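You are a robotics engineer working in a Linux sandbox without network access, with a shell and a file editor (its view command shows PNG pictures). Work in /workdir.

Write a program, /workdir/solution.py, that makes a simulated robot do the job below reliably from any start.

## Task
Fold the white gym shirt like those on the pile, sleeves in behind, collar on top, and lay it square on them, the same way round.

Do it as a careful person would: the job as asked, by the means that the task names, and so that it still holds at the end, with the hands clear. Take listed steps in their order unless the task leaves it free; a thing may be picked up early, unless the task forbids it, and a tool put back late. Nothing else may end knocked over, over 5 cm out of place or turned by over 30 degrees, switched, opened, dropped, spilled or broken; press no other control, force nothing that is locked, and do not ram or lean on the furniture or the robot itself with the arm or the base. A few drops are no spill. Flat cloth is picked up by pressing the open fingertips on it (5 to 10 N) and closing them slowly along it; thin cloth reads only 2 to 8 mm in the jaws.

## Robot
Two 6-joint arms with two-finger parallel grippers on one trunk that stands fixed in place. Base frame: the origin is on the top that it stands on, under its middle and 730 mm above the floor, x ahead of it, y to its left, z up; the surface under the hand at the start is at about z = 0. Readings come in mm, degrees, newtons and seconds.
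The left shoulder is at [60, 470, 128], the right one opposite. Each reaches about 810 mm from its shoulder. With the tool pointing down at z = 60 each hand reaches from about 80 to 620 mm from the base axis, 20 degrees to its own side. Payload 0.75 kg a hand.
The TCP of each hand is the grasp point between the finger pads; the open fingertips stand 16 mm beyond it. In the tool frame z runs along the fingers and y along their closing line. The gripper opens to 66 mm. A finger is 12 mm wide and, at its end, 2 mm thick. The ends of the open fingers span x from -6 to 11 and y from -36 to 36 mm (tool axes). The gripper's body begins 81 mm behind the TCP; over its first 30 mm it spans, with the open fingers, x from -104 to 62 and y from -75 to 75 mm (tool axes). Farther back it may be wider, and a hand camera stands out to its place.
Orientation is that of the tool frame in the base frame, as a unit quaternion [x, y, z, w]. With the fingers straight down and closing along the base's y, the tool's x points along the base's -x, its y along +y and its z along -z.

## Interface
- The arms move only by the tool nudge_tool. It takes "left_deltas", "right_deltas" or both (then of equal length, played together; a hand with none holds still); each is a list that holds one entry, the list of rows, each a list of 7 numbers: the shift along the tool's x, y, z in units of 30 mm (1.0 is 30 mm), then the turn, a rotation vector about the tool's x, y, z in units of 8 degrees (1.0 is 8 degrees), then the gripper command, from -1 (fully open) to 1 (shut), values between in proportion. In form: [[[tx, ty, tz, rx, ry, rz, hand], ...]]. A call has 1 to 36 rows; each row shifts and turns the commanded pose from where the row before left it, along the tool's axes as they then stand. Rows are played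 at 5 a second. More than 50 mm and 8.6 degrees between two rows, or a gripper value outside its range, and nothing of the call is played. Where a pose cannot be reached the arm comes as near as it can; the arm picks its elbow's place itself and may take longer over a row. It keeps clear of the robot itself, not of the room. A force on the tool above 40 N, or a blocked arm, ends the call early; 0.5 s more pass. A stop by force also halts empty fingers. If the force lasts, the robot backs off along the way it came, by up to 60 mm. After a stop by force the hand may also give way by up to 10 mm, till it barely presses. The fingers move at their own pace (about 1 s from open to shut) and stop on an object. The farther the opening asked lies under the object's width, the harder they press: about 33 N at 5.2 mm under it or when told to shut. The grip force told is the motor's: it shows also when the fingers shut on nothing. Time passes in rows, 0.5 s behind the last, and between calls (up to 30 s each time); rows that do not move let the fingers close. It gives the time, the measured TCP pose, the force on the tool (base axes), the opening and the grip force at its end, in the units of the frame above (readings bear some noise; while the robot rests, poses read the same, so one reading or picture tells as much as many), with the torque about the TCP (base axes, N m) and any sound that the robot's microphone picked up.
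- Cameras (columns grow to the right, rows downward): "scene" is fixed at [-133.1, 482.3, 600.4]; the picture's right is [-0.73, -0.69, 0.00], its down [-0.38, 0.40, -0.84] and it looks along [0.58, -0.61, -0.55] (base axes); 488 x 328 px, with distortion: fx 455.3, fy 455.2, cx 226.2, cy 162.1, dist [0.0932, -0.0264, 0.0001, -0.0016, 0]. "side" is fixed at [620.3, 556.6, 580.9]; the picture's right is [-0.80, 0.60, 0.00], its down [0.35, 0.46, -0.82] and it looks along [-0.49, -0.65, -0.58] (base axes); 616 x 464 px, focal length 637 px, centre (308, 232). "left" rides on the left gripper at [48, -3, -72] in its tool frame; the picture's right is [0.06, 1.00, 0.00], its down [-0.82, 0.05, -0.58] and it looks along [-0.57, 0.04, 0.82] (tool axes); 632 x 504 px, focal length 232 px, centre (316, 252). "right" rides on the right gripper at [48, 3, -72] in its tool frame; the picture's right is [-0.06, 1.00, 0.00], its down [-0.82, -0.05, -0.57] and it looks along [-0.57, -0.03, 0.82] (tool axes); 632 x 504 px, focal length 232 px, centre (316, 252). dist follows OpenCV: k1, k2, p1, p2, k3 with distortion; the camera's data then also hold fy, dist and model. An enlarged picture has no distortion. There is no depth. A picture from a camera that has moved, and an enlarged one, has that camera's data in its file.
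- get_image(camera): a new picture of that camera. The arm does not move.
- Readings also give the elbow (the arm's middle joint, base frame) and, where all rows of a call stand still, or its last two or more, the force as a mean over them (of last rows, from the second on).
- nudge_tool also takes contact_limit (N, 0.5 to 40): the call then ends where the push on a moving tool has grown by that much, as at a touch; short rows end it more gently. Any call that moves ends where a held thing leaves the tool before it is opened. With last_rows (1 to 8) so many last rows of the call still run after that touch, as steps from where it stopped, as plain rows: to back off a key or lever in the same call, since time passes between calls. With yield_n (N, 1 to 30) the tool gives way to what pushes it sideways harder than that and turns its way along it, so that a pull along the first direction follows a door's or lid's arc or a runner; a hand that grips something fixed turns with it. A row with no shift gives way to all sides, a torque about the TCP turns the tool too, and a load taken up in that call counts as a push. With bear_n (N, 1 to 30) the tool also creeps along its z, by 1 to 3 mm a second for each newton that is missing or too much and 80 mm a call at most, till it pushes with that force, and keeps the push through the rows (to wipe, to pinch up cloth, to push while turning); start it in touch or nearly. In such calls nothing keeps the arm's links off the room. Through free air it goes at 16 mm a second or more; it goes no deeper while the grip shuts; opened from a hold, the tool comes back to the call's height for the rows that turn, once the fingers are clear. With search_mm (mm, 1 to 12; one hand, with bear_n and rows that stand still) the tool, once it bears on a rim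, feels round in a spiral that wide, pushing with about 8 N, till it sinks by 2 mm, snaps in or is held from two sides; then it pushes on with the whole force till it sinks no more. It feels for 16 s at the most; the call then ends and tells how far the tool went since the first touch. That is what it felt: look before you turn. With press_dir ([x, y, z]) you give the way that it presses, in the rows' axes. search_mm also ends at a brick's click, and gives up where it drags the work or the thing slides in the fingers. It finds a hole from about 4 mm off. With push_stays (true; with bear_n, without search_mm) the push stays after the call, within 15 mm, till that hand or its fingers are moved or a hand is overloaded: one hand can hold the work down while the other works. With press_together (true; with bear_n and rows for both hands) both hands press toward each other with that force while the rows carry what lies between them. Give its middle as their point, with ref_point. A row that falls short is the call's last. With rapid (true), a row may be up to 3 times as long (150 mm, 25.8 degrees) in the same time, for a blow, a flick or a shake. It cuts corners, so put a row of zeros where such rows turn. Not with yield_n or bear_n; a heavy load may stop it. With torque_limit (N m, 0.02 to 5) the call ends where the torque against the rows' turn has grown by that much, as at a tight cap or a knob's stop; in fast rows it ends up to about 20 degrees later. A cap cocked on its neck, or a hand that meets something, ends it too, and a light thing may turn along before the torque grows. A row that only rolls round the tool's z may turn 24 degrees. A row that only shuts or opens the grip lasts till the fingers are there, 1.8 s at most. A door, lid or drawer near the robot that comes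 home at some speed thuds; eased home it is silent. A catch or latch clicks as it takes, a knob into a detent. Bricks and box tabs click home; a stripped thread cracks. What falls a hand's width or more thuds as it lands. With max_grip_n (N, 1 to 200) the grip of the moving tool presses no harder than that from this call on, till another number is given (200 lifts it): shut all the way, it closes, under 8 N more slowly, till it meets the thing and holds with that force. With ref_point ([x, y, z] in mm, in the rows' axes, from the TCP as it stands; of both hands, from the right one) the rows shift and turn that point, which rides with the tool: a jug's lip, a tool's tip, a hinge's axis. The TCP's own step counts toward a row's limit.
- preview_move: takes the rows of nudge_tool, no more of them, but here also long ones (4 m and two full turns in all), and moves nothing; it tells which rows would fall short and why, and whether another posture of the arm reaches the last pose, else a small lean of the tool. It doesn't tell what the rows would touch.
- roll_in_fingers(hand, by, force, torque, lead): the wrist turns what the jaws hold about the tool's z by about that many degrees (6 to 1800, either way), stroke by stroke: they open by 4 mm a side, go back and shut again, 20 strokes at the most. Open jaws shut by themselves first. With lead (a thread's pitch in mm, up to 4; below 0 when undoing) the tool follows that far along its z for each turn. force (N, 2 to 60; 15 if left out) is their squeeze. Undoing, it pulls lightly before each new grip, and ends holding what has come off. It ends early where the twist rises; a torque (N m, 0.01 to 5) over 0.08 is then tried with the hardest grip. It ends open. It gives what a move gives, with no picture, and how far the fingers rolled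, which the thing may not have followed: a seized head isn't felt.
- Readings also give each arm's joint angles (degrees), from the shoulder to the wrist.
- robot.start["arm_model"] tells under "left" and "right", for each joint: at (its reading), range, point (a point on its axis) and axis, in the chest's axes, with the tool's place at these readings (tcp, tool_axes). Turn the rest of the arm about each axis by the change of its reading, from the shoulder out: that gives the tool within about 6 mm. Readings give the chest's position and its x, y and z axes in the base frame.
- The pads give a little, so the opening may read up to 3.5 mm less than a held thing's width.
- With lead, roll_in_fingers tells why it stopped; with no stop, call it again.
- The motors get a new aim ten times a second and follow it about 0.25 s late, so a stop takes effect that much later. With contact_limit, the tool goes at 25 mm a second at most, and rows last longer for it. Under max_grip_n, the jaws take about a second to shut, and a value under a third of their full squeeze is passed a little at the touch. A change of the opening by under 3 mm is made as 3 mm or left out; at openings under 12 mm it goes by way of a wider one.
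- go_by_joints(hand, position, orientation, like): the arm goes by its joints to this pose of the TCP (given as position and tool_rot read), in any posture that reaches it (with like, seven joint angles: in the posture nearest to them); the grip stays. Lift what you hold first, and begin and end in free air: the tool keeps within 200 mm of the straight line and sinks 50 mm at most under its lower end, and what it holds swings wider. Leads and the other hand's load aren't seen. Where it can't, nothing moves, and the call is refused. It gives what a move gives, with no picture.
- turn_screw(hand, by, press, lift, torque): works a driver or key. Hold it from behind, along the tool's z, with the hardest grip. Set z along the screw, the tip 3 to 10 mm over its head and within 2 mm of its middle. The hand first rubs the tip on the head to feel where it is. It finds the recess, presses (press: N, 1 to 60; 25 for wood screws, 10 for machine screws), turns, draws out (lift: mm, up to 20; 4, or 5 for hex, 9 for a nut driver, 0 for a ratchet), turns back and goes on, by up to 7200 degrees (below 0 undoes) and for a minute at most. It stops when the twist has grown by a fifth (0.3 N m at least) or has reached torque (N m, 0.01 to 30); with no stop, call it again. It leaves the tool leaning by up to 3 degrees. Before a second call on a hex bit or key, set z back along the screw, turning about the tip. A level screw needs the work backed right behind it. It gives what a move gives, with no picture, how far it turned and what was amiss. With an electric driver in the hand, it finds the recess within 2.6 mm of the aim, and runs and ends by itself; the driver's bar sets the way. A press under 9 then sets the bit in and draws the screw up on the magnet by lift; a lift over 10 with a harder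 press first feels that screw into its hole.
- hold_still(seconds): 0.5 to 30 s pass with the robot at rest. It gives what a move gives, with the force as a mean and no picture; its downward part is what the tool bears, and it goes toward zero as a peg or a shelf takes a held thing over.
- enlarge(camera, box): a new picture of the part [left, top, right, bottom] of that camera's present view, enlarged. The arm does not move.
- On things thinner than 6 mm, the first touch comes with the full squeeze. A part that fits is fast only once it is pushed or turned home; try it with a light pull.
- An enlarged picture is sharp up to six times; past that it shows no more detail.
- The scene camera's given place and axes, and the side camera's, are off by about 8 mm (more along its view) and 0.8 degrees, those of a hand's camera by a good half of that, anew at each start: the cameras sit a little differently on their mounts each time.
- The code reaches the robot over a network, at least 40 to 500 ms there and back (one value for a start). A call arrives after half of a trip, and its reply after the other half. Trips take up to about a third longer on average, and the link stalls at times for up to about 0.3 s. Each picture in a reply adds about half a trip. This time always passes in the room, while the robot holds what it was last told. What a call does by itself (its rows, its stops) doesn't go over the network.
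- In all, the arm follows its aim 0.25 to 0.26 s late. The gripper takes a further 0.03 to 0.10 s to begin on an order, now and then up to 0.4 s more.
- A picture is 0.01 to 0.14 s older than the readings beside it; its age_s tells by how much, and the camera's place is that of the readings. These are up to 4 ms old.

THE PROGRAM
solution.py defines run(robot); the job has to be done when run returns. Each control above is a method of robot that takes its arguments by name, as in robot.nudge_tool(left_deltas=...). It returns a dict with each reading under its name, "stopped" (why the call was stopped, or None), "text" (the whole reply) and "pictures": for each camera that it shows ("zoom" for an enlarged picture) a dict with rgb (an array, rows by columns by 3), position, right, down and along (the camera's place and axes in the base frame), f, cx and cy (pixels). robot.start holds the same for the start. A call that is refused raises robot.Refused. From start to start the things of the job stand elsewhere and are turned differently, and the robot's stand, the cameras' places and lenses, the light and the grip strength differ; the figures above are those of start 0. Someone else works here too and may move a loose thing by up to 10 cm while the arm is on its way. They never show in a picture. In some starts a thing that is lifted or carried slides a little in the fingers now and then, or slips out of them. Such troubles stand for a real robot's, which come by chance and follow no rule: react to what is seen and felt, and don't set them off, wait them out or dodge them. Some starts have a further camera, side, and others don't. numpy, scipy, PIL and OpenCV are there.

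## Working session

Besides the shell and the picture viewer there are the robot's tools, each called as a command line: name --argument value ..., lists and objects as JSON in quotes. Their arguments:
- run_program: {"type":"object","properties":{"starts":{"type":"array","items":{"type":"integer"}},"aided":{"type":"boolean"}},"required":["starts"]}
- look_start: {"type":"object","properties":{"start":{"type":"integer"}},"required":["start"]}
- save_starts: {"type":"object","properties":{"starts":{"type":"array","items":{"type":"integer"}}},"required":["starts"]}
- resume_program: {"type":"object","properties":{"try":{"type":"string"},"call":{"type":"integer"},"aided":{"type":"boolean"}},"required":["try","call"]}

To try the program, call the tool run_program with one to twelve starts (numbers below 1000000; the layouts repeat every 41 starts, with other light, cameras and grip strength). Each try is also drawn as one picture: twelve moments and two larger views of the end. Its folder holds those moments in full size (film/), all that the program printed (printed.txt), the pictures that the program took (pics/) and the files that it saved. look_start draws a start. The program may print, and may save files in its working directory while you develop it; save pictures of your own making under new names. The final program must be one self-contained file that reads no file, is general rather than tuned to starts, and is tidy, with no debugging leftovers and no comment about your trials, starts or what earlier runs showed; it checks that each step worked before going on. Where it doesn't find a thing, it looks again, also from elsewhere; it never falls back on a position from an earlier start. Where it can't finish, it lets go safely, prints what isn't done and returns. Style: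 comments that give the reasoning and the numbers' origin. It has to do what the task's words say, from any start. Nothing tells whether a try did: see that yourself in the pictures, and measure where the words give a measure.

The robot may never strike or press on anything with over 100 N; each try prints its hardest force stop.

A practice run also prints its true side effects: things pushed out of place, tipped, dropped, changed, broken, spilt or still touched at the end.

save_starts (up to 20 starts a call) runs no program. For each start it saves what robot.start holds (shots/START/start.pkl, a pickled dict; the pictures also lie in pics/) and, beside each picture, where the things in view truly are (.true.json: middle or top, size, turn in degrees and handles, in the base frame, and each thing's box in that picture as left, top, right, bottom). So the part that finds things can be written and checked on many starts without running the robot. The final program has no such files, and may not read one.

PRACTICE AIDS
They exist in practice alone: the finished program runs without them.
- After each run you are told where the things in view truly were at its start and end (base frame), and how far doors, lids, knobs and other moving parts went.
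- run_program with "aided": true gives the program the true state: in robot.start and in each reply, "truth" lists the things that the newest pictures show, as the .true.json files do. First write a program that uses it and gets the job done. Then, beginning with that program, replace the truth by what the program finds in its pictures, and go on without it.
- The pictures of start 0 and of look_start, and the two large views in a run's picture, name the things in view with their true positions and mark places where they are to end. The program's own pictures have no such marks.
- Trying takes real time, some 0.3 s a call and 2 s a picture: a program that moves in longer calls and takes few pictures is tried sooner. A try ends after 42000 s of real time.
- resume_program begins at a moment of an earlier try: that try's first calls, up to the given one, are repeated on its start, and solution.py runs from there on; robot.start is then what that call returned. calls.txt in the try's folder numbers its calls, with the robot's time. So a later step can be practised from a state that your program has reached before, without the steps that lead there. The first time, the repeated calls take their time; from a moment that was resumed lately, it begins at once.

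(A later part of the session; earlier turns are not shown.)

View /workdir/v/show.png

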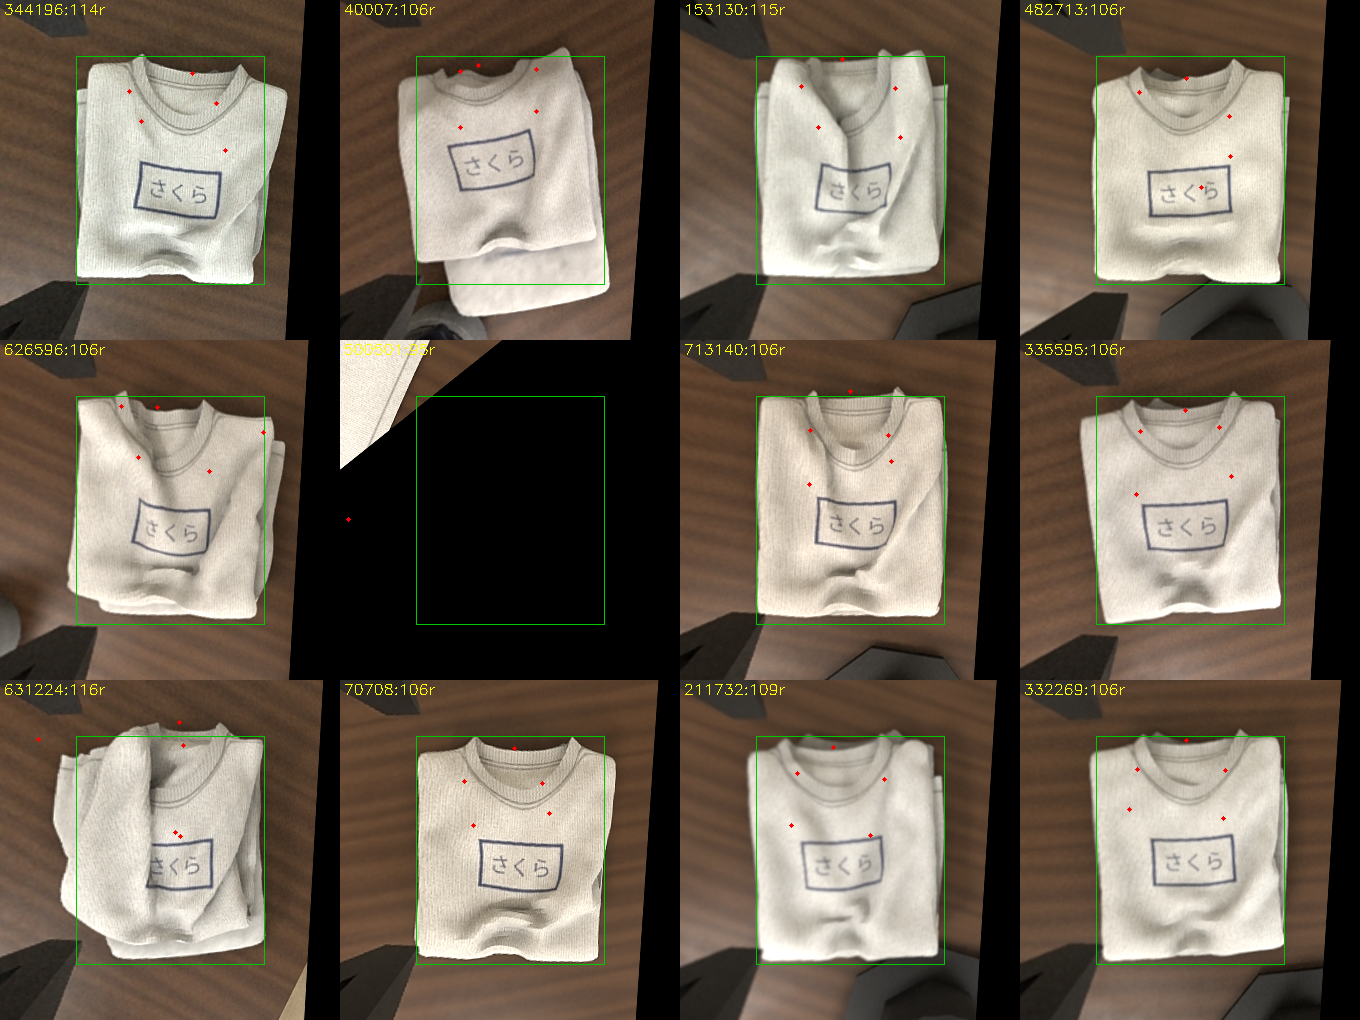

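```bash
cd /workdir && ls && wc -l p1_core.py p2_vision.py p3_plan.py p4_job.py dev.py && cat p4_job.py
```

```text
__pycache__
bk.py
build.py
dev.py
dl.py
e1.py
e2.py
e3.py
e4.py
e5.py
geo0.py
geo1.py
geo2.py
geo3.py
geo4.py
geo5.py
geo6.py
hz.py
lib0.py
lib1.py
lib2.py
lv.py
mk.sh
mock.py
mont.py
ob.py
old_carry.py
old_dev_run024.py
old_p3_run013.py
old_p3_run020.py
old_p3_run022.py
old_p3_run024.py
old_p4_run012.py
old_p4_run013.py
old_p4_run014.py
old_p4_run019.py
old_p4_run020.py
old_p4_run022.py
old_p4_run024.py
p1_core.py
p2_vision.py
p3_plan.py
p4_job.py
pics
pk.py
pk2.py
rb.py
rs.sh
runs
rv.py
rw.py
shots
show.py
sl.py
solution.py
start0
sv.py
sv2.py
t1.py
t10.py
t2.py
t3.py
t4.py
t5.py
t6.py
t7.py
t8.py
t9.py
t_.py
t_a.py
tl.py
tools_overview.py
tr.sh
tx.sh
ty.sh
v
variants.py
  306 p1_core.py
  329 p2_vision.py
  191 p3_plan.py
  617 p4_job.py
   74 dev.py
 1517 total


# ---------------------------------------------------------------- the job

# Fingertips, yaw and lean for the first pictures: they cover the table from several sides, and
# move every joint enough to tell its error.
SURVEY = [{"left": ((230, 260, 330), -30, 12), "right": ((250, -320, 330), 0, 0)},
          {"left": ((380, 330, 280), -90, 10), "right": ((330, -230, 320), -80, 0)},
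          {"left": ((320, 300, 320), 50, 5), "right": ((300, -350, 300), 60, 8)},
          {"left": ((400, 330, 250), -20, 10), "right": ((230, -130, 330), 30, 15)},
          {"left": ((190, 350, 220), -60, 0), "right": ((380, -60, 200), 90, 12)},
          {"left": ((330, 170, 170), -10, 5), "right": ((260, -140, 190), 30, 10)}]
REST = {"left": ((300, 330, 220), -30, 10), "right": ((300, -330, 260), 30, 5)}

HOVER = 10.0        # pressing begins this far over the cloth, which covers the arm's errors
PRESS_ROWS = 5      # at 16 mm/s the hand closes that gap within these rows
PINCH_N = 7.0       # the middle of the 5 to 10 N at which cloth is picked up
HELD = 0.7          # cloth reads 2 mm or more in the jaws, less under a pull; empty jaws read 0
# Per attempt at a pinch: how much further out the outer finger starts, and the least that the jaws
# must then read. A mere edge, under 2 mm, may pull out, so it only does as the last resort.
ATTEMPTS = ((0.0, 2.0), (6.0, 2.0), (12.0, 1.5))

# A side is turned over in a full arc, the fingers rolling with it so that the pinched bit lies flat.
SIDE_ARC = Arc(jaws=42.0, dip=4.0, skew=20.0, rise=0.9, rows=12, roll=35.0, low=14.0, spread=0.0, sweep=0.0)
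# The upper half goes over in a flatter arc, which keeps the sleeves from falling out. The hands
# part to hold the collar taut, and swing toward the side whose sleeve lies on top.
COLLAR_ARC = Arc(jaws=40.0, dip=3.0, skew=11.0, rise=0.58, rows=14, roll=0.0, low=24.0, spread=22.0, sweep=5.0)
COLLAR_BITE = 28.0

GAP = 30.0          # between the pile and the folded shirt before it is drawn on: room for a finger
BITE = 24.0         # the inner finger stands this far inside the fold, so that both halves are caught
# The pinched end crosses the pile's rim high, for its corners hang up to 65 mm and would push the
# pile along; over the pile it sinks again, so that the cloth spreads flat behind it.
PULL_Z = (72.0, 85.0, 108.0)
PULL_MID = 0.0
SQUARE = 25.0       # how near to the pile's edges the shirt has to lie


def open_hand(tip, yaw, lean):
    return np.array(tip, float), tool(yaw, lean), OPEN


class Job:
    """What is known of the shirt and the pile, and the steps of the work."""

    def __init__(self, robot):
        self.robot, self.rig = robot, Rig(robot)
        self.arms = self.rig.arms
        self.table = self.views = None
        self.pose = self.half = None            # of the shirt: where it lies, and half its open outline
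        self.sides, self.end = [None, None], (0.0, 0.0)     # its folds, as folded_outline takes them
        self.package = None                     # its length and width once it is folded in half
        self.radius = CLOTH_Z                   # of its edges: half its thickness
        self.pile = self.size = None            # pose, length and width of the pile's top shirt
        self.drawn = 0.0                        # how far the pile has been drawn toward the robot
        self.looked_twice = False

    def persist(self, step, *args):
        """Does a step, beginning it again where the shirt was moved meanwhile or slipped from a hand."""
        for attempts_left in range(4, -1, -1):
            try:
                return step(*args)
            except Again as again:
                print('AGAIN', again)  # DEV
                if not attempts_left:
                    raise Trouble(again) from None

    # ------------------------------------------------------------ looking

    def snap(self, hands):
        return [View(self.robot.get_image(camera=h)["pictures"][h], self.arms[h]) for h in hands]

    def survey(self):
        """Finds the table, the shirt and the pile; failing that, it looks again from other sides."""
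        for swing in (0, 20, -20):
            views = []
            for stop in SURVEY:
                self.rig.travel({h: open_hand(tip, yaw + swing, lean) for h, (tip, yaw, lean) in stop.items()})
                views += self.snap(HANDS)
            shirt = survey_shirt(views)
            if shirt is not None:
                self.pose, self.half = shirt
                self.table = Table(views, [arm.shoulder for arm in self.arms.values()])
                pile = find_pile(views, self.half, self.arms["right"].shoulder[:2], 600,
                                 without=self.covered() | ~self.table.top)
                if pile is not None:
                    self.size = pile[1]
                    self.set_pile(pile[0])
                    print('survey', self.pose, self.pile, self.size, 'far', self.table.far)  # DEV
                    return
            for arm in self.arms.values():
                arm.errors = np.zeros(12)
        raise Trouble("the open shirt and the pile are not both seen")

    def outline(self):
        if self.package is not None:
            return pile_outline(self.half, *self.package)
        return folded_outline(self.half, self.sides, self.end)

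    def covered(self):
        """The cells of the plan that the shirt takes up."""
        return ndimage.binary_dilation(plan_mask(place(self.pose, self.outline())), iterations=2)

    def middle(self):
        outline = self.outline()
        return place(self.pose, (outline.min(0) + outline.max(0)) / 2)

    def measure(self, loose):
        """Fits the shirt's pose and folds to the views; the folds named in loose may be well off.

        Returns whether edges bear out more than half of the outline in view."""
        def give(fold):
            return [20.0 if fold in loose else 3.0] * 2

        if self.package is not None:
            values, borne = fit_outline(self.views, lambda p: place(p, pile_outline(self.half, *p[3:])),
                                        np.r_[self.pose, self.package], np.r_[30.0, 30, 10, give("half")],
                                        self.radius, (25, 16, 10, 8, 7), self.radius)
            print('measure', self.pose, self.package, '->', values, 'borne %.2f' % borne)  # DEV
            if borne > 0.5:
                self.pose, self.package = values[:3], values[3:]
            return borne > 0.5

        def unpack(p):
            return [None if side is None else p[5 + 2 * k:][:2] for k, side in enumerate(self.sides)], p[3:5]

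        guess = np.concatenate([self.pose, self.end] + [(0, 0) if side is None else side for side in self.sides])
        values, borne = fit_outline(self.views, lambda p: place(p, folded_outline(self.half, *unpack(p))), guess,
                                    np.r_[30.0, 30, 10, give("hem"), give(0), give(1)],
                                    self.radius, (25, 16, 10, 7, 6), self.radius)
        print('measure', guess, '->', values, 'borne %.2f' % borne)  # DEV
        if borne > 0.5:
            self.pose, (self.sides, self.end) = values[:3], unpack(values)
        return borne > 0.5

    def look(self, first=None, loose=(), hands=HANDS, yaw=None):
        """Finds the shirt anew: where it should be, else round about, else from other sides."""
        self.views = []
        for swing in (0, 25, -25):
            self.rig.travel({h: view_step(self.arms[h], self.middle(), swing * (1 if h == "right" else -1), yaw)
                             for h in hands}, first=first)
            first = None
            self.views += self.snap(hands)
            if self.measure(loose):
                return
            expected = self.pose
            self.pose, _ = search(self.views, self.outline(), self.radius, self.pose[2] + np.arange(-40, 41, 5),
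                                  self.middle(), MOVED, self.table.height > 0)
            if self.measure(loose):
                return
            self.pose = expected
        raise Trouble("the shirt does not lie as it should")

    def offsets(self, points, radius):
        """How far points of the shirt lie from where they are taken to be, each seen by the hand over it.

        More than the 20 mm that the arms' errors explain means that the shirt has been moved: it is
        then found anew. If that does not settle it, the view from afar is trusted."""
        shifts = {}
        for hand, point in points.items():
            spot = place(self.pose, point)
            pose, borne = fit_outline(self.snap([hand]), lambda p: place(p, self.outline()), self.pose,
                                      np.array([10.0, 10, 1]), self.radius, (12, 8, 5, 4), self.radius, (spot, radius))
            print('   hover', hand, place(pose, point) - spot, '%.2f' % borne)  # DEV
            if borne > 0.5 and np.linalg.norm(place(pose, point) - spot) < 20:
                shifts[hand] = place(pose, point) - spot
        self.looked_twice = len(shifts) < len(points) and not self.looked_twice
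        if self.looked_twice:
            self.look(hands=list(points))
            raise Again("the shirt does not stay where it is seen")
        return {hand: shifts.get(hand, np.zeros(2)) for hand in points}

    def over_pile(self):
        """From here the right hand's camera looks straight down on the pile."""
        steps = [open_hand(at_height(self.pile[:2] + 10 * heading(yaw), 290), yaw, -5)
                 for yaw in self.pile[2] + np.array([90, -90])]
        return min(steps, key=lambda step: strain(self.arms["right"], self.table, [step]))

    def look_at_pile(self):
        """Finds the pile anew, for it may have been moved meanwhile."""
        views = []
        for step in [self.over_pile()] + [view_step(self.arms["right"], self.pile[:2], swing) for swing in (25, -25)]:
            self.rig.travel({"right": step})
            views += self.snap(["right"])
            found = find_pile(views, self.half, self.pile[:2], MOVED, self.size, self.covered())
            if found is not None:
                pose = found[0]
                # One picture tells the collar's end less surely than the survey did.
                pose[2] = self.pile[2] + wrap(2 * (pose[2] - self.pile[2])) / 2
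                print('pile', self.pile, '->', pose)  # DEV
                self.set_pile(pose)
                return
        raise Trouble("the pile is no longer seen")

    def set_pile(self, pose):
        self.pile = pose
        self.table.set_pile(place(pose, pile_outline(self.half, *self.size)))

    def overhang(self, view, side, z, most, percentile=50):
        """How far white on the level z reaches past a side of the pile, or None where no edge is seen.

        The sides count from the collar's end round to the left."""
        frame = (*self.pile[:2], self.pile[2] + 90 * side)
        points = unplace(frame, view.edge_points(z)[0])
        out = unplace(frame, view.edge_points(z, rays=view.rays + view.outward)[0]) - points
        past = points[:, 0] - self.size[side % 2] / 2
        facing = ((out[:, 0] > abs(out[:, 1])) & (past > -60) & (past < most)
                  & (abs(points[:, 1]) < self.size[1 - side % 2] / 2 - 10))
        print('overhang', side, facing.sum(), np.percentile(past[facing], (10, 50, 90)) if facing.any() else '')  # DEV
        return float(np.percentile(past[facing], percentile)) if facing.sum() > 10 else None

    # ------------------------------------------------------------ handling

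    def press(self, steps, force):
        """Sets the fingertips down on the steps, from a little above, till they bear with this force."""
        self.rig.play({h: line(self.rig.step(h), backed(step, HOVER), 3) for h, step in steps.items()})
        for _ in range(4):
            self.rig.play({h: [self.rig.step(h)] * PRESS_ROWS for h in steps}, bear_n=force)
            if all(self.arms[h].pose[0][2] < step[0][2] + 5 for h, step in steps.items()):
                return

    def stroke(self, tracks, force):
        """Presses the fingertips on the first step of each track and draws them along it; returns the way up."""
        self.press({h: track[0] for h, track in tracks.items()}, force)
        self.rig.play({h: [(at_height(tip, self.arms[h].pose[0][2]), axes, opening) for tip, axes, opening in track[1:]]
                       for h, track in tracks.items()}, bear_n=force)
        return {h: line(self.rig.step(h), backed(self.rig.step(h), 70), 2) for h in tracks}

    def drag(self, path, contacts, opening, force, yaw=None):
        """Slides the shirt along a path under fingertips that press on it, then looks at it.

        Two hands part by 14 mm on the way, so that the cloth between them stays taut."""
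        middle = np.mean(list(contacts.values()), axis=0)
        tracks = {h: drag_track(self.arms[h], path, spot, 7 * (spot - middle) / (np.linalg.norm(spot - middle) + 1e-6),
                                self.radius, opening) for h, spot in contacts.items()}
        self.rig.travel({h: backed(track[0], ABOVE) for h, track in tracks.items()})
        self.offsets(contacts, 180)
        up = self.stroke(tracks, force)
        self.pose = path[-1]
        self.look(up, hands=list(contacts), yaw=yaw)

    def slide(self, turn, needs, best, aside):
        """Takes the shirt, flat on the table, to where the next fold is in reach.

        The hands press near the points in best, at most aside from the shirt's middle line."""
        for _ in range(2):
            outline = self.outline()
            goal = plan_spot(self.table, outline, self.pose, turn, needs)
            if goal is None:
                return
            path = plan_path(self.table, outline, self.pose, goal)
            spots = np.array([spot for spot in product(np.arange(35, 450, 10.0), np.arange(-aside, aside + 1, 10.0))
                              if cv2.pointPolygonTest(outline.astype(np.float32), spot, True) > 28])
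            contacts = {h: plan_contact(self.arms[h], path, best[h], spots) for h in HANDS}
            print('slide', self.pose, '->', goal, contacts, len(path))  # DEV
            self.drag(path, contacts, 20.0, 5.0)
< truncated lines 342-442 >
... is None:
            self.radius += 2.5
        self.sides[k] = crease
        self.look(up, [k])

    def fold_side(self, k):
        """Folds the left (0) or right (1) side of the shirt, which lies face down, onto its back.

        For that the shirt lies across the robot's front, the collar to the left."""
        needs = [(self.side_grips(j)[h], self.arms[h].shoulder, 240, 550)
                 for j in (0, 1) for h in HANDS if self.sides[j] is None]
        self.slide(90, needs, {"left": (self.half[NAPE, 0] - 60, 135), "right": (35, -10)}, 200)
        self.turn_in(k, self.side_grips(k), (1, 1))

    def stray(self, k):
        """The outermost point of what the views show outside the crease of a folded side, or None."""
        sign, top = (1, -1)[k], self.half[NAPE, 0]
        cloth, table = votes(self.views, CLOTH_Z)
        white = ndimage.binary_opening((cloth > 0.5) & (table < 0.5) & (self.table.height == 0), np.ones((3, 3)))
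        # Glare on the wood is white too, but does not hang together with the shirt.
        white = ndimage.binary_propagation(white & self.covered(), mask=white)
        u, v = (unplace(self.pose, PLAN_POINTS[white]) * (1, sign)).T
        # Seen at a slant, the crease itself hides up to 35 mm of the table behind it.
        outside = ((v > np.interp(u, (0, top), self.crease(k)) + 40) & (v < self.half[CUFF_HIGH, 1] + 30)
                   & (u > -20) & (u < top))
        print('stray', outside.sum() * CELL ** 2)  # DEV
        if outside.sum() * CELL ** 2 < 600:
            return None
        edge = v[outside].max()
        return np.array([np.median(u[outside & (v > edge - 20)]), sign * edge])

    def tuck_in(self, k):
        """Checks that all of a side has gone over, and folds in what has not with the nearer hand."""
        point = self.stray(k)
        if point is None:
            return
        hand = "left" if point[0] > self.half[NAPE, 0] / 2 else "right"
        self.rig.travel({hand: view_step(self.arms[hand], place(self.pose, point), height=200.0)})
        self.views += self.snap([hand])
        point = self.stray(k)
        if point is not None:
            grip = np.array([max(point[0], 18), point[1] - np.sign(point[1]) * (SIDE_ARC.jaws - 6)])
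            print('tuck', hand, grip)  # DEV
            self.turn_in(k, {hand: grip}, (0, 0))
            raise Again("a part of the side stays outside its crease")

    def shoulder_grips(self):
        """Points behind each shoulder's seam, 16 mm inside the crease, where body and sleeve are caught together."""
        grips = {}
        for hand, k, sign in (("right", 0, 1), ("left", 1, -1)):
            v = self.sides[k][1] - 16
            seam = np.interp(v, self.half[[NECK, SHOULDER], 1], self.half[[NECK, SHOULDER], 0])
            grips[hand] = np.array([seam - COLLAR_BITE, sign * v])
        return grips

    def fold_collar(self):
        """Folds the upper half over the lower, which turns the chest up and the collar away from the robot."""
        top = self.half[COLLAR_TIP, 0]
        # The hands aim this far past the hem: the lower half is drawn along as the upper lands, and
        # the collar is to end a little beyond the hem so that it hides it.
        beyond_hem = 52.0
        needs = []
        for hand, grip in self.shoulder_grips().items():
            shoulder = self.arms[hand].shoulder
            needs += [((top - grip[0] - beyond_hem, grip[1]), shoulder, 240, 620), (grip, shoulder, 240, 490),
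                      ((top, grip[1]), np.zeros(2), 160, np.inf)]
        self.slide(180, needs, {"left": (top - 45, 0), "right": (60, 0)}, 0)
        grips, tip = self.shoulder_grips(), np.mean(self.end) - beyond_hem
        up = self.fold(grips, {h: (tip + top - u, v) for h, (u, v) in grips.items()}, 0, COLLAR_ARC)
        middle = (tip + 15 + self.size[0] / 2, np.mean([v for _, v in grips.values()]))
        self.pose = np.array([*place(self.pose, middle), wrap(self.pose[2] + 180)])
        self.package, self.radius = self.size + (5, 10), 12.0
        self.look(up, ["half"])

    def smooth(self):
        """Strokes the chest outward from both sides of the collar, and checks the folded shirt's size."""
        tracks = {h: [(at_height(place(self.pose, (50, sign * v)), self.radius), tool(self.pose[2] - sign * 90, 32), 45.0)
                      for v in range(52, 85, 8)] for h, sign in (("left", 1), ("right", -1))}
        self.rig.travel({h: backed(track[0], 45) for h, track in tracks.items()}, height=50)
        self.look(self.stroke(tracks, 3.0), ["half"])
        # The pile's size is that of its outline, some 8 mm less than the shirts' own.
        if np.abs(self.package - self.size - 8).max() > 1.5 * SQUARE:
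            raise Trouble("it has come out at {:.0f} x {:.0f} mm".format(*self.package))

    # ------------------------------------------------------------ laying on the pile

    def beyond_pile(self):
        """The pose, in line with the pile, from which the folded shirt is drawn onto it."""
        return np.array([*place(self.pile, ((self.size[0] + self.package[0]) / 2 + GAP, 0)), self.pile[2]])

    def shove(self, start, end):
        """Pushes the pile along its length with the open fingertips, which slide on the table.

        start and end give the u of the edge they meet. Returns False if there is no room for that."""
        arm, way = self.arms["right"], np.sign(end - start)
        for lean, flip in product((20, 10), (1, -1)):
            axes = tool(self.pile[2] + 90 - 90 * way * flip, lean * flip)
            # The fingers come down well clear of the edge, and touch it with their sides, 6 mm from their middle.
            marks = np.linspace(start - way * 34, end - way * 6, int(abs(end - start) / 12) + 4)
            track = [(at_height(place(self.pile, (u, 0)), 0), axes, OPEN) for u in marks]
            above = (track[0][0] + 45 * UP, axes, OPEN)
            route = self.rig.route("right", self.rig.step("right"), above, 130)
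            if strain(arm, self.table, track) < 2 and self.rig.allows("right", route[1:] + [track[0], track[-1]]):
                print('shove', start, end, lean, flip)  # DEV
                self.rig.travel({"right": above}, height=130)
                self.stroke({"right": track}, 2.0)
                away = (at_height(place(self.pile, (end - way * 20, 0)), 70), axes, OPEN)
                self.rig.play({"right": line(self.rig.step("right"), away, 3)})
                return True
        print('no shove')  # DEV
        return False

    def make_room(self):
        """Draws the pile nearer if the shirt would not fit between it and the wall."""
        lack = (place(self.beyond_pile(), self.outline())[:, 0].max() - self.table.far) / heading(self.pile[2])[0]
        print('lack', lack)  # DEV
        before = self.pile
        if lack > 3 and self.shove(self.size[0] / 2 + 10, self.size[0] / 2 - lack + 3):
            self.look_at_pile()
            self.drawn -= unplace(before, self.pile[:2])[0]

    def line_up(self):
        """Slides the folded shirt to the collar's end of the pile, in line with it."""
        for _ in range(4):
            self.look_at_pile()
            self.make_room()
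            goal = self.beyond_pile()
            off, skew = goal[:2] - self.pose[:2], wrap(goal[2] - self.pose[2])
            print('beside', unplace((0, 0, goal[2]), -off), -skew)  # DEV
            along, aside = unplace((0, 0, goal[2]), off)
            # Drawn by one end, the shirt trails into line, which takes up what is left within these limits.
            if -25 < along < 10 and abs(aside) < 14 and abs(skew) < 6:
                return
            # The fingertips creep on the cloth, so they go a little further than the shirt is to.
            goal += (*off * 0.04, np.clip(skew, -3, 3))
            path = plan_path(self.table, self.outline(), self.pose, goal)
            spot = plan_contact(self.arms["right"], path, (-10, 0), np.c_[np.arange(-60, 0, 10.0), np.zeros(6)])
            self.drag(path, {"right": spot}, 58.0, 4.0, self.pile[2])

    def take_end(self, on_pile):
        """Pinches the middle of the folded end with the right hand, the only one that reaches the pile."""
        self.pinch({"right": np.array([BITE - self.package[0] / 2, 3.0])}, {"right": tool(self.pose[2] + 90)},
                   self.pose[2] + 180, BITE + 12, (0, 0) if on_pile else (1, 0), PILE_TOP if on_pile else 0.0)

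    def draw_on(self):
        """Draws the pinched end over the pile to its near end, so that the shirt trails flat behind it."""
        arm = self.arms["right"]
        (start, aside), skew = unplace(self.pile, arm.pose[0][:2]), wrap(self.pose[2] - self.pile[2])
        # The hand ends 17 mm nearer than where its bite belongs, for the pinch holds cloth back.
        rim, end = self.size[0] / 2, BITE - 17 - self.package[0] / 2
        marks = (end + 44, PULL_MID, rim - 30)

        def over(u, z, tilt):
            """The hand comes into line with the pile by degrees; its fingers trail by tilt."""
            left = np.interp(start - u, (25, 145), (1, 0))
            turn = self.pile[2] + left * skew
            return at_height(place(self.pile, (u, 6 + left * (aside - 6))), z), tipped(tool(turn + 90), turn, tilt), 0.0

        def pull(*corners):
            """Goes at 28 mm a row, too slowly to billow the cloth; returns whether it is still held."""
            track = [self.rig.step("right")]
            for corner in corners:
                track += line(track[-1], corner, int(np.linalg.norm(corner[0] - track[-1][0]) / 28) + 1)
            self.rig.play({"right": track[1:]})
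            return arm.width >= HELD

        # The first lift has a call of its own, which takes up the slack left from pressing.
        if not pull(over(start - 12, min(np.interp(start, marks, PULL_Z), 85), 8)):
            return
        way = [u for u in (start - 30, *marks[::-1]) if marks[0] <= u <= start - 30]
        if way and not pull(*[over(u, np.interp(u, marks, PULL_Z), 18) for u in way]):
            return
        self.report('pull')  # DEV
        given = self.overhang(self.snap(["right"])[0], 2, PILE_RIM, 70) or 0.0
        if given > 8:       # the pile has come along, by more than the view's own error
            self.drawn += given
            self.set_pile(np.array([*place(self.pile, (-given, 0)), self.pile[2]]))
        # Close to the arm's own foot the hand has to lean away from it, or else stop short.
        for tilt, short in [(0, 0)] + [(-12, short) for short in range(0, 41, 8)]:
            tried = over(end + short - 6, 58, tilt)
            if strain(arm, self.table, [tried]) < 2 and self.rig.allows("right", [tried, backed(tried, 45)]):
                break
        print('nearest', end, tilt, short)  # DEV
        # Going back a little on the way down lays the pinched bit flat and does not move the rest.
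        if pull(over(end + short, PILE_TOP + 20, tilt)):
            pull(over(end + short + 18, PILE_TOP + self.radius, tilt))

    def shortfall(self):
        """Looks from above how far the shirt's collar still hangs over the pile's end."""
        short = 0.0
        self.views = self.snap(["right"])
        for _ in range(2):      # the farther the edge hangs over, the lower it lies
            z = np.interp(short, (10, 70), (PILE_TOP + self.radius, self.radius))
            short = self.overhang(self.views[0], 0, z, self.package[0] + GAP, 90) or 0.0
        return short

    def lay(self):
        """Lays the folded shirt on the pile; where it slips or falls short, it is taken up again."""
        self.rig.travel({"left": open_hand(*REST["left"]), "right": self.over_pile()})
        self.line_up()
        self.report('beside')  # DEV
        for attempt in range(3):
            self.take_end(on_pile=attempt > 0)
            self.draw_on()
            up = self.release(["right"], 30.0)
            if unplace(self.pile, self.arms["right"].pose[0][:2])[0] > self.size[0] / 2 - 10:
                self.look(up, hands=["right"], yaw=self.pile[2])
                raise Again("the shirt slips from the fingers")
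            self.rig.travel({"right": self.over_pile()}, 140, up)
            short = self.shortfall()
            print('short', short)  # DEV
            self.report('laid')  # DEV
            if short < SQUARE - 5:
                return
            # Hanging down the pile's side takes up to 14 mm of the shirt's length.
            middle = short + (self.size[0] - self.package[0]) / 2 + np.interp(short, (10, 70), (0, 14))
            self.pose = np.array([*place(self.pile, (middle, 0)), self.pile[2]])

    def finish(self):
        """Pushes the pile back if it has come far out of place, and checks it all from above."""
        if self.drawn > 30 and self.shove(-self.size[0] / 2, self.drawn - self.size[0] / 2):
            self.rig.travel({"right": self.over_pile()}, height=140)
            self.views = self.snap(["right"])
            # The pile is taken to have gone as far as its near end is seen to have.
            back = -(self.overhang(self.views[0], 2, PILE_TOP, 70) or -self.drawn)
            self.set_pile(np.array([*place(self.pile, (back, 0)), self.pile[2]]))
        seen = [self.overhang(self.views[0], side, PILE_TOP + self.radius, 150, 90) for side in range(4)]
        seen = [past for past in seen if past is not None]
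        if len(seen) < 3:
            raise Trouble("its edges are not seen")
        if max(seen) > SQUARE:
            raise Trouble(f"it reaches {max(seen):.0f} mm past an edge of the pile")

    def let_go(self):
        """Sets down what the hands still hold, and takes them clear."""
        holding = [h for h, arm in self.arms.items() if arm.opening == 0]
        if holding:
            self.press({h: (at_height(self.rig.step(h)[0], self.table.height[cell_of(self.rig.step(h)[0])] + 20),
                            *self.rig.step(h)[1:]) for h in holding}, 2.0)
            self.rig.play(self.release(holding))
        self.rig.travel({h: open_hand(*REST[h]) for h in HANDS}, height=140)


def run(robot):
    job = Job(robot)
    robot.job = job  # DEV
    steps = [("finding the shirt and the pile", job.survey),
             ("folding the first side", job.fold_side, 1), ("folding the first side", job.tuck_in, 1),
             ("folding the second side", job.fold_side, 0), ("folding the second side", job.tuck_in, 0),
             ("finding the pile again", job.look_at_pile),
             ("folding the shirt in half", job.fold_collar), ("smoothing the shirt", job.smooth),
             ("laying the shirt on the pile", job.lay), ("leaving it square on the pile", job.finish)]
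    for name, *step in steps:
        try:
            job.persist(*step)
        except (Trouble, robot.Refused) as trouble:
            print(f"Not done: {name}, and what follows it: {trouble}")
            with suppress(Trouble, robot.Refused):
                job.let_go()
            return
    print("The shirt lies folded on the pile.")
```

```bash
cd /workdir && cat p1_core.py
```

```text
"""Fold the gym shirt like those on the pile and lay it on them.

Lengths are in mm and angles in degrees, in the base frame. A garment's own
frame has u from the middle of the hem toward the collar and v to the left of it.
"""
from contextlib import suppress
from itertools import product
from typing import NamedTuple

import cv2
import numpy as np
from scipy import ndimage
from scipy.spatial.transform import Rotation

HANDS = ("left", "right")
UP = np.array([0.0, 0.0, 1.0])

# Figures from the robot's description.
TIP = 16.0                      # the fingertips stand this far beyond the TCP
OPEN = 66.0                     # full opening of the jaws
ROW_MM, ROW_DEG = 30.0, 8.0     # units of a row
MAX_MM, MAX_DEG = 48.0, 8.3     # just under the 50 mm and 8.6 degrees allowed per row
MAX_ROWS = 36
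# Points of the gripper's body in tool axes from the fingertips: the spans that are given for its
# first 30 mm (the jaws' rail along y, a bracket either way along x), the wrist behind it,
# and the rim of the camera, 15 mm from its lens.
BODY = np.array([(x, side * y, z) for x, y in ((-104, 35), (-45, 75), (45, 75), (62, 30))
                 for side in (-1, 0, 1) for z in (-97, -127)]
                + [(x, y, -216) for x in (-45, 45) for y in (-45, 45)]
                + [(62, y, -77) for y in (-18, 18)], float)

TRAVEL_Z = 110.0                # fingertips cross the table this high, over baskets and piles


class Trouble(Exception):
    """A step did not work and cannot be put right."""


    """A step did not work, but the shirt has been found anew and the step can be begun again."""


# ---------------------------------------------------------------- geometry

def rot(axis, degrees):
    """Rotation matrix about an axis."""
    return cv2.Rodrigues(np.asarray(axis, float) * np.radians(degrees))[0]


def rot_y(degrees):
    c, s = np.cos(np.radians(degrees)), np.sin(np.radians(degrees))
    return np.array([[c, 0, s], [0, 1, 0], [-s, 0, c]])


def rot_z(degrees):
    c, s = np.cos(np.radians(degrees)), np.sin(np.radians(degrees))
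    return np.array([[c, -s, 0], [s, c, 0], [0, 0, 1]])


def turn_vector(matrix):
    """Rotation vector in degrees."""
    return Rotation.from_matrix(matrix).as_rotvec(degrees=True)


def heading(degrees):
    return np.array([np.cos(np.radians(degrees)), np.sin(np.radians(degrees))])


def bearing(vector):
    return float(np.degrees(np.arctan2(vector[1], vector[0])))


def wrap(degrees):
    return (degrees + 180.0) % 360.0 - 180.0


def at_height(xy, z):
    return np.array([xy[0], xy[1], z], float)


def tool(yaw, lean=0.0):
    """Tool axes with the hand camera looking toward yaw and the fingers leaning that way.

    The jaws close across yaw, so both fingertips stand at the same height."""
    return rot_z(yaw) @ rot_y(180.0 - lean)


def tipped(axes, toward, degrees):
    """Tool axes tipped so that fingers that pointed down point toward a bearing."""
    return rot(at_height(heading(toward - 90.0), 0), degrees) @ axes


def place(pose, points):
    """Points (u, v) of a garment lying at pose (x, y, turn), in the base frame."""
    return np.asarray(points, float) @ rot_z(pose[2])[:2, :2].T + np.asarray(pose[:2])


def unplace(pose, points):
    """Points of the base frame in the frame of a garment."""
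    return (np.asarray(points, float) - np.asarray(pose[:2])) @ rot_z(pose[2])[:2, :2]


def along_outline(polygon, step):
    """Evenly spread points on a closed polygon."""
    closed = np.vstack([polygon, polygon[:1]])
    run = np.r_[0, np.cumsum(np.linalg.norm(np.diff(closed, axis=0), axis=1))]
    s = np.arange(0, run[-1], step)
    return np.c_[np.interp(s, run, closed[:, 0]), np.interp(s, run, closed[:, 1])]


# ---------------------------------------------------------------- the arms

class Arm:
    """One arm: its kinematics, its readings and their errors.

    Angles are kept as (azimuth, upper arm from upright, elbow bend, forearm roll, wrist bend,
    tool roll). A pose is (fingertip middle, tool axes)."""

    def __init__(self, name, start):
        self.name = name
        model = start["arm_model"][name]
        points = np.array(model["point"], float)
        self.shoulder = points[1] + np.array(start["chest position"])
        self.upper = np.linalg.norm(points[3] - points[1])
        self.fore = np.linalg.norm(points[5] - points[3])
        self.hand = np.linalg.norm(np.array(model["tcp"]) - points[5]) + TIP
        # The upper arm is cranked, so its line differs from the shoulder's reading by a fixed angle.
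        line = points[3] - points[1]
        crank = np.degrees(np.arcsin(np.hypot(*line[:2]) / self.upper))
        crank = crank * np.sign(line[:2] @ (points[5] - points[1])[:2]) - model["at"][1]
        ranges = np.array(model["range"], float)[[0, 1, 3, 4, 5, 6]]
        self.ranges = ranges + np.array([0, crank, -crank, 0, 0, 0])[:, None]
        self.errors = np.zeros(12)      # six joint zeros, then shift and turn of the camera's mount
        self.read(start)
        picture = start["pictures"][name]
        tip, axes = self.reading
        self.mount = (axes.T @ (picture["position"] - tip),
                      axes.T @ np.c_[picture["right"], picture["down"], picture["along"]])
        self.opening = OPEN             # what the jaws were last told

    def read(self, reply):
        axes = Rotation.from_quat(reply[self.name + "_tool_rot"]).as_matrix()
        self.reading = (np.array(reply[self.name + "_position"]) + TIP * axes[:, 2], axes)
        self.width = reply[self.name + "_grip_width"]

    def angles(self, tip, axes):
        wrist = tip - self.hand * axes[:, 2] - self.shoulder
        a, b = self.upper, self.fore
        d = min(np.linalg.norm(wrist), a + b - 1e-6)
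        slope = np.degrees(np.arctan2(np.hypot(wrist[0], wrist[1]), wrist[2]))
        upper = slope - np.degrees(np.arccos(np.clip((a * a + d * d - b * b) / (2 * a * d), -1, 1)))
        fore = slope + np.degrees(np.arccos(np.clip((b * b + d * d - a * a) / (2 * b * d), -1, 1)))
        m = (rot_z(bearing(wrist)) @ rot_y(fore)).T @ axes
        return np.array([bearing(wrist), upper, fore - upper, bearing(m[:2, 2]),
                         np.degrees(np.arccos(np.clip(m[2, 2], -1, 1))), bearing((-m[2, 0], m[2, 1]))])

    def links(self, q):
        """Elbow, wrist and pose at these angles."""
        swing = rot_z(q[0])
        fore = swing @ rot_y(q[1] + q[2])
        axes = fore @ rot_z(q[3]) @ rot_y(q[4]) @ rot_z(q[5])
        elbow = self.shoulder + self.upper * (swing @ rot_y(q[1]))[:, 2]
        wrist = elbow + self.fore * fore[:, 2]
        return elbow, wrist, (wrist + self.hand * axes[:, 2], axes)

    def shifted(self, pose, change):
        return self.links(self.angles(*pose) + change)[2]

    @property
    def pose(self):
        """Where the fingertips truly are."""
        return self.shifted(self.reading, self.errors[:6])

    def as_read(self, step):
        """What the readings will say when the hand truly stands at a step."""
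        return (*self.shifted(step[:2], -self.errors[:6]), step[2])

    def camera(self, pose, errors=None):
        """Place and axes of the hand's camera when the tool truly has this pose."""
        errors = self.errors if errors is None else errors
        tip, axes = pose
        return (tip + axes @ (self.mount[0] + errors[6:9]),
                axes @ cv2.Rodrigues(np.radians(errors[9:]))[0] @ self.mount[1])

    def slack(self, tip, axes):
        """How far, in degrees, the nearest joint is from trouble; below 0 the pose is avoided.

        An elbow within 20 degrees of straight and a wrist within 15 are trouble too: there small
        steps of the tool need large steps of the joints."""
        q = self.angles(tip, axes) - self.errors[:6]
        stretch = np.linalg.norm(tip - self.hand * axes[:, 2] - self.shoulder) - self.upper - self.fore
        return min((q - self.ranges[:, 0]).min() - 3, (self.ranges[:, 1] - q).min() - 3,
                   q[2] - 20 - max(stretch, 0), 150 - q[2], q[4] - 15)

    def spine(self, pose):
        """Points along the forearm and the hand, for keeping the two arms apart."""
        elbow, wrist, _ = self.links(self.angles(*pose[:2]))
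        return np.vstack([np.linspace(elbow, wrist, 5), np.linspace(wrist, pose[0] - 100 * pose[1][:, 2], 3)])


def between(a, b, share):
    """The step (fingertips, axes, opening) that lies a share of the way from a to b."""
    turn = cv2.Rodrigues(np.radians(turn_vector(a[1].T @ b[1])) * share)[0]
    return a[0] + (b[0] - a[0]) * share, a[1] @ turn, a[2] + (b[2] - a[2]) * share


def effort(a, b):
    """How many of the longest plain rows lie between two steps."""
    return max(np.linalg.norm(b[0] - a[0]) / MAX_MM, np.linalg.norm(turn_vector(a[1].T @ b[1])) / MAX_DEG, 1e-3)


def line(a, b, rows):
    """Evenly spaced steps from a (left out) to b."""
    return [between(a, b, k / rows) for k in range(1, rows + 1)]


def rows_of(steps):
    """The rows that lead from each step to the next, as nudge_tool takes them."""
    return [[[*map(float, a[1].T @ (b[0] - TIP * b[1][:, 2] - a[0] + TIP * a[1][:, 2]) / ROW_MM),
              *map(float, turn_vector(a[1].T @ b[1]) / ROW_DEG), float(np.clip(1 - 2 * b[2] / OPEN, -1, 1))]
             for a, b in zip(steps, steps[1:])]]


class Rig:
    """Moves the two arms along tracks of steps (fingertips, axes, opening), in true coordinates.

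    Friction stops a hand several mm short of its command. Each call counts its rows from where the
    hand is read to be, so that lag cancels in a call that goes on the way the last one ended."""

    def __init__(self, robot):
        self.robot = robot
        self.arms = {name: Arm(name, robot.start) for name in HANDS}

    def step(self, hand):
        """The step at which a hand stands."""
        return (*self.arms[hand].pose, self.arms[hand].opening)

    def play(self, tracks, **options):
        """Plays the tracks together; returns whether they ran to their end."""
        count = max(map(len, tracks.values()))
        told = {h: [(*self.arms[h].reading, self.arms[h].opening)] for h in tracks}
        for k in range(count):
            goals = {h: self.arms[h].as_read(track[min(k, len(track) - 1)]) for h, track in tracks.items()}
            rows = int(np.ceil(max(effort(told[h][-1], goals[h]) for h in tracks)))
            for h in tracks:
                told[h] += line(told[h][-1], goals[h], rows)
        count = max(map(len, told.values())) - 1
        return all(self._call({h: steps[k:k + MAX_ROWS + 1] for h, steps in told.items()}, options)
                   for k in range(0, count, MAX_ROWS))

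    def _call(self, told, options):
        reply = self.robot.nudge_tool(**{h + "_deltas": rows_of(steps) for h, steps in told.items()}, **options)
        for h, arm in self.arms.items():
            arm.read(reply)
            if h in told:
                arm.opening = told[h][-1][2]
        return not reply["stopped"] and "out of reach" not in reply["text"]

    def allows(self, hand, steps):
        """Whether a hand can go through these steps without meeting the robot's own body."""
        arm = self.arms[hand]
        rows = rows_of([(*arm.reading, arm.opening)] + [arm.as_read(step) for step in steps])
        return "fall short" not in self.robot.preview_move(**{hand + "_deltas": rows})["text"]

    def route(self, hand, start, goal, height):
        """Corners of a way to goal: up, across by the joints (which is always in reach), down."""
        arm = self.arms[hand]

        def raised(step):
            tip = at_height(step[0], max(step[0][2], height))
            while tip[2] > step[0][2] + 5 and arm.slack(tip, step[1]) < 0:
                tip[2] -= 5
            return tip, step[1], step[2]

        a, b = raised(start), raised(goal)
        qa, qb = arm.angles(*a[:2]), arm.angles(*b[:2])
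        corners = [start, a]
        for share in np.linspace(0, 1, 13)[1:]:
            tip, axes = arm.links(qa + (qb - qa) * share)[2]
            floor = a[0][2] + (b[0][2] - a[0][2]) * share
            corners.append((at_height(tip, max(tip[2], min(floor, height))), axes, goal[2]))
        return corners + [goal]

    def travel(self, goals, height=TRAVEL_Z, first=None):
        """Takes the hands to their goals through free air, after the tracks in first.

        A move that is stopped is tried again from where it ended, higher up."""
        for raised in (0, 40, 80):
            if self.play(self._travel_tracks(goals, height + raised, None if raised else first)):
                return
        if any(np.linalg.norm(self.arms[h].pose[0] - goal[0]) > 40 for h, goal in goals.items()):
            raise Trouble("an arm does not get to where it is sent")

    def _travel_tracks(self, goals, height, first):
        first = {h: (first or {}).get(h, [self.step(h)]) for h in goals}
        lead = max(map(len, first.values()))
        routes = {h: self.route(h, first[h][-1], goal, height) for h, goal in goals.items()}
        cost = {h: np.cumsum([0, *map(effort, r, r[1:])]) for h, r in routes.items()}
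        rows = int(np.ceil(1.08 * max(c[-1] for c in cost.values()))) + 1
        tracks = {}
        for h, corners in routes.items():
            marks = np.interp(np.linspace(0, cost[h][-1], rows + 1)[1:], cost[h], np.arange(len(corners)))
            index = np.minimum(marks.astype(int), len(corners) - 2)
            tracks[h] = (first[h] + first[h][-1:] * (lead - len(first[h]))
                         + [between(corners[i], corners[i + 1], m - i) for i, m in zip(index, marks)])[lead == 1:]
        return tracks
```

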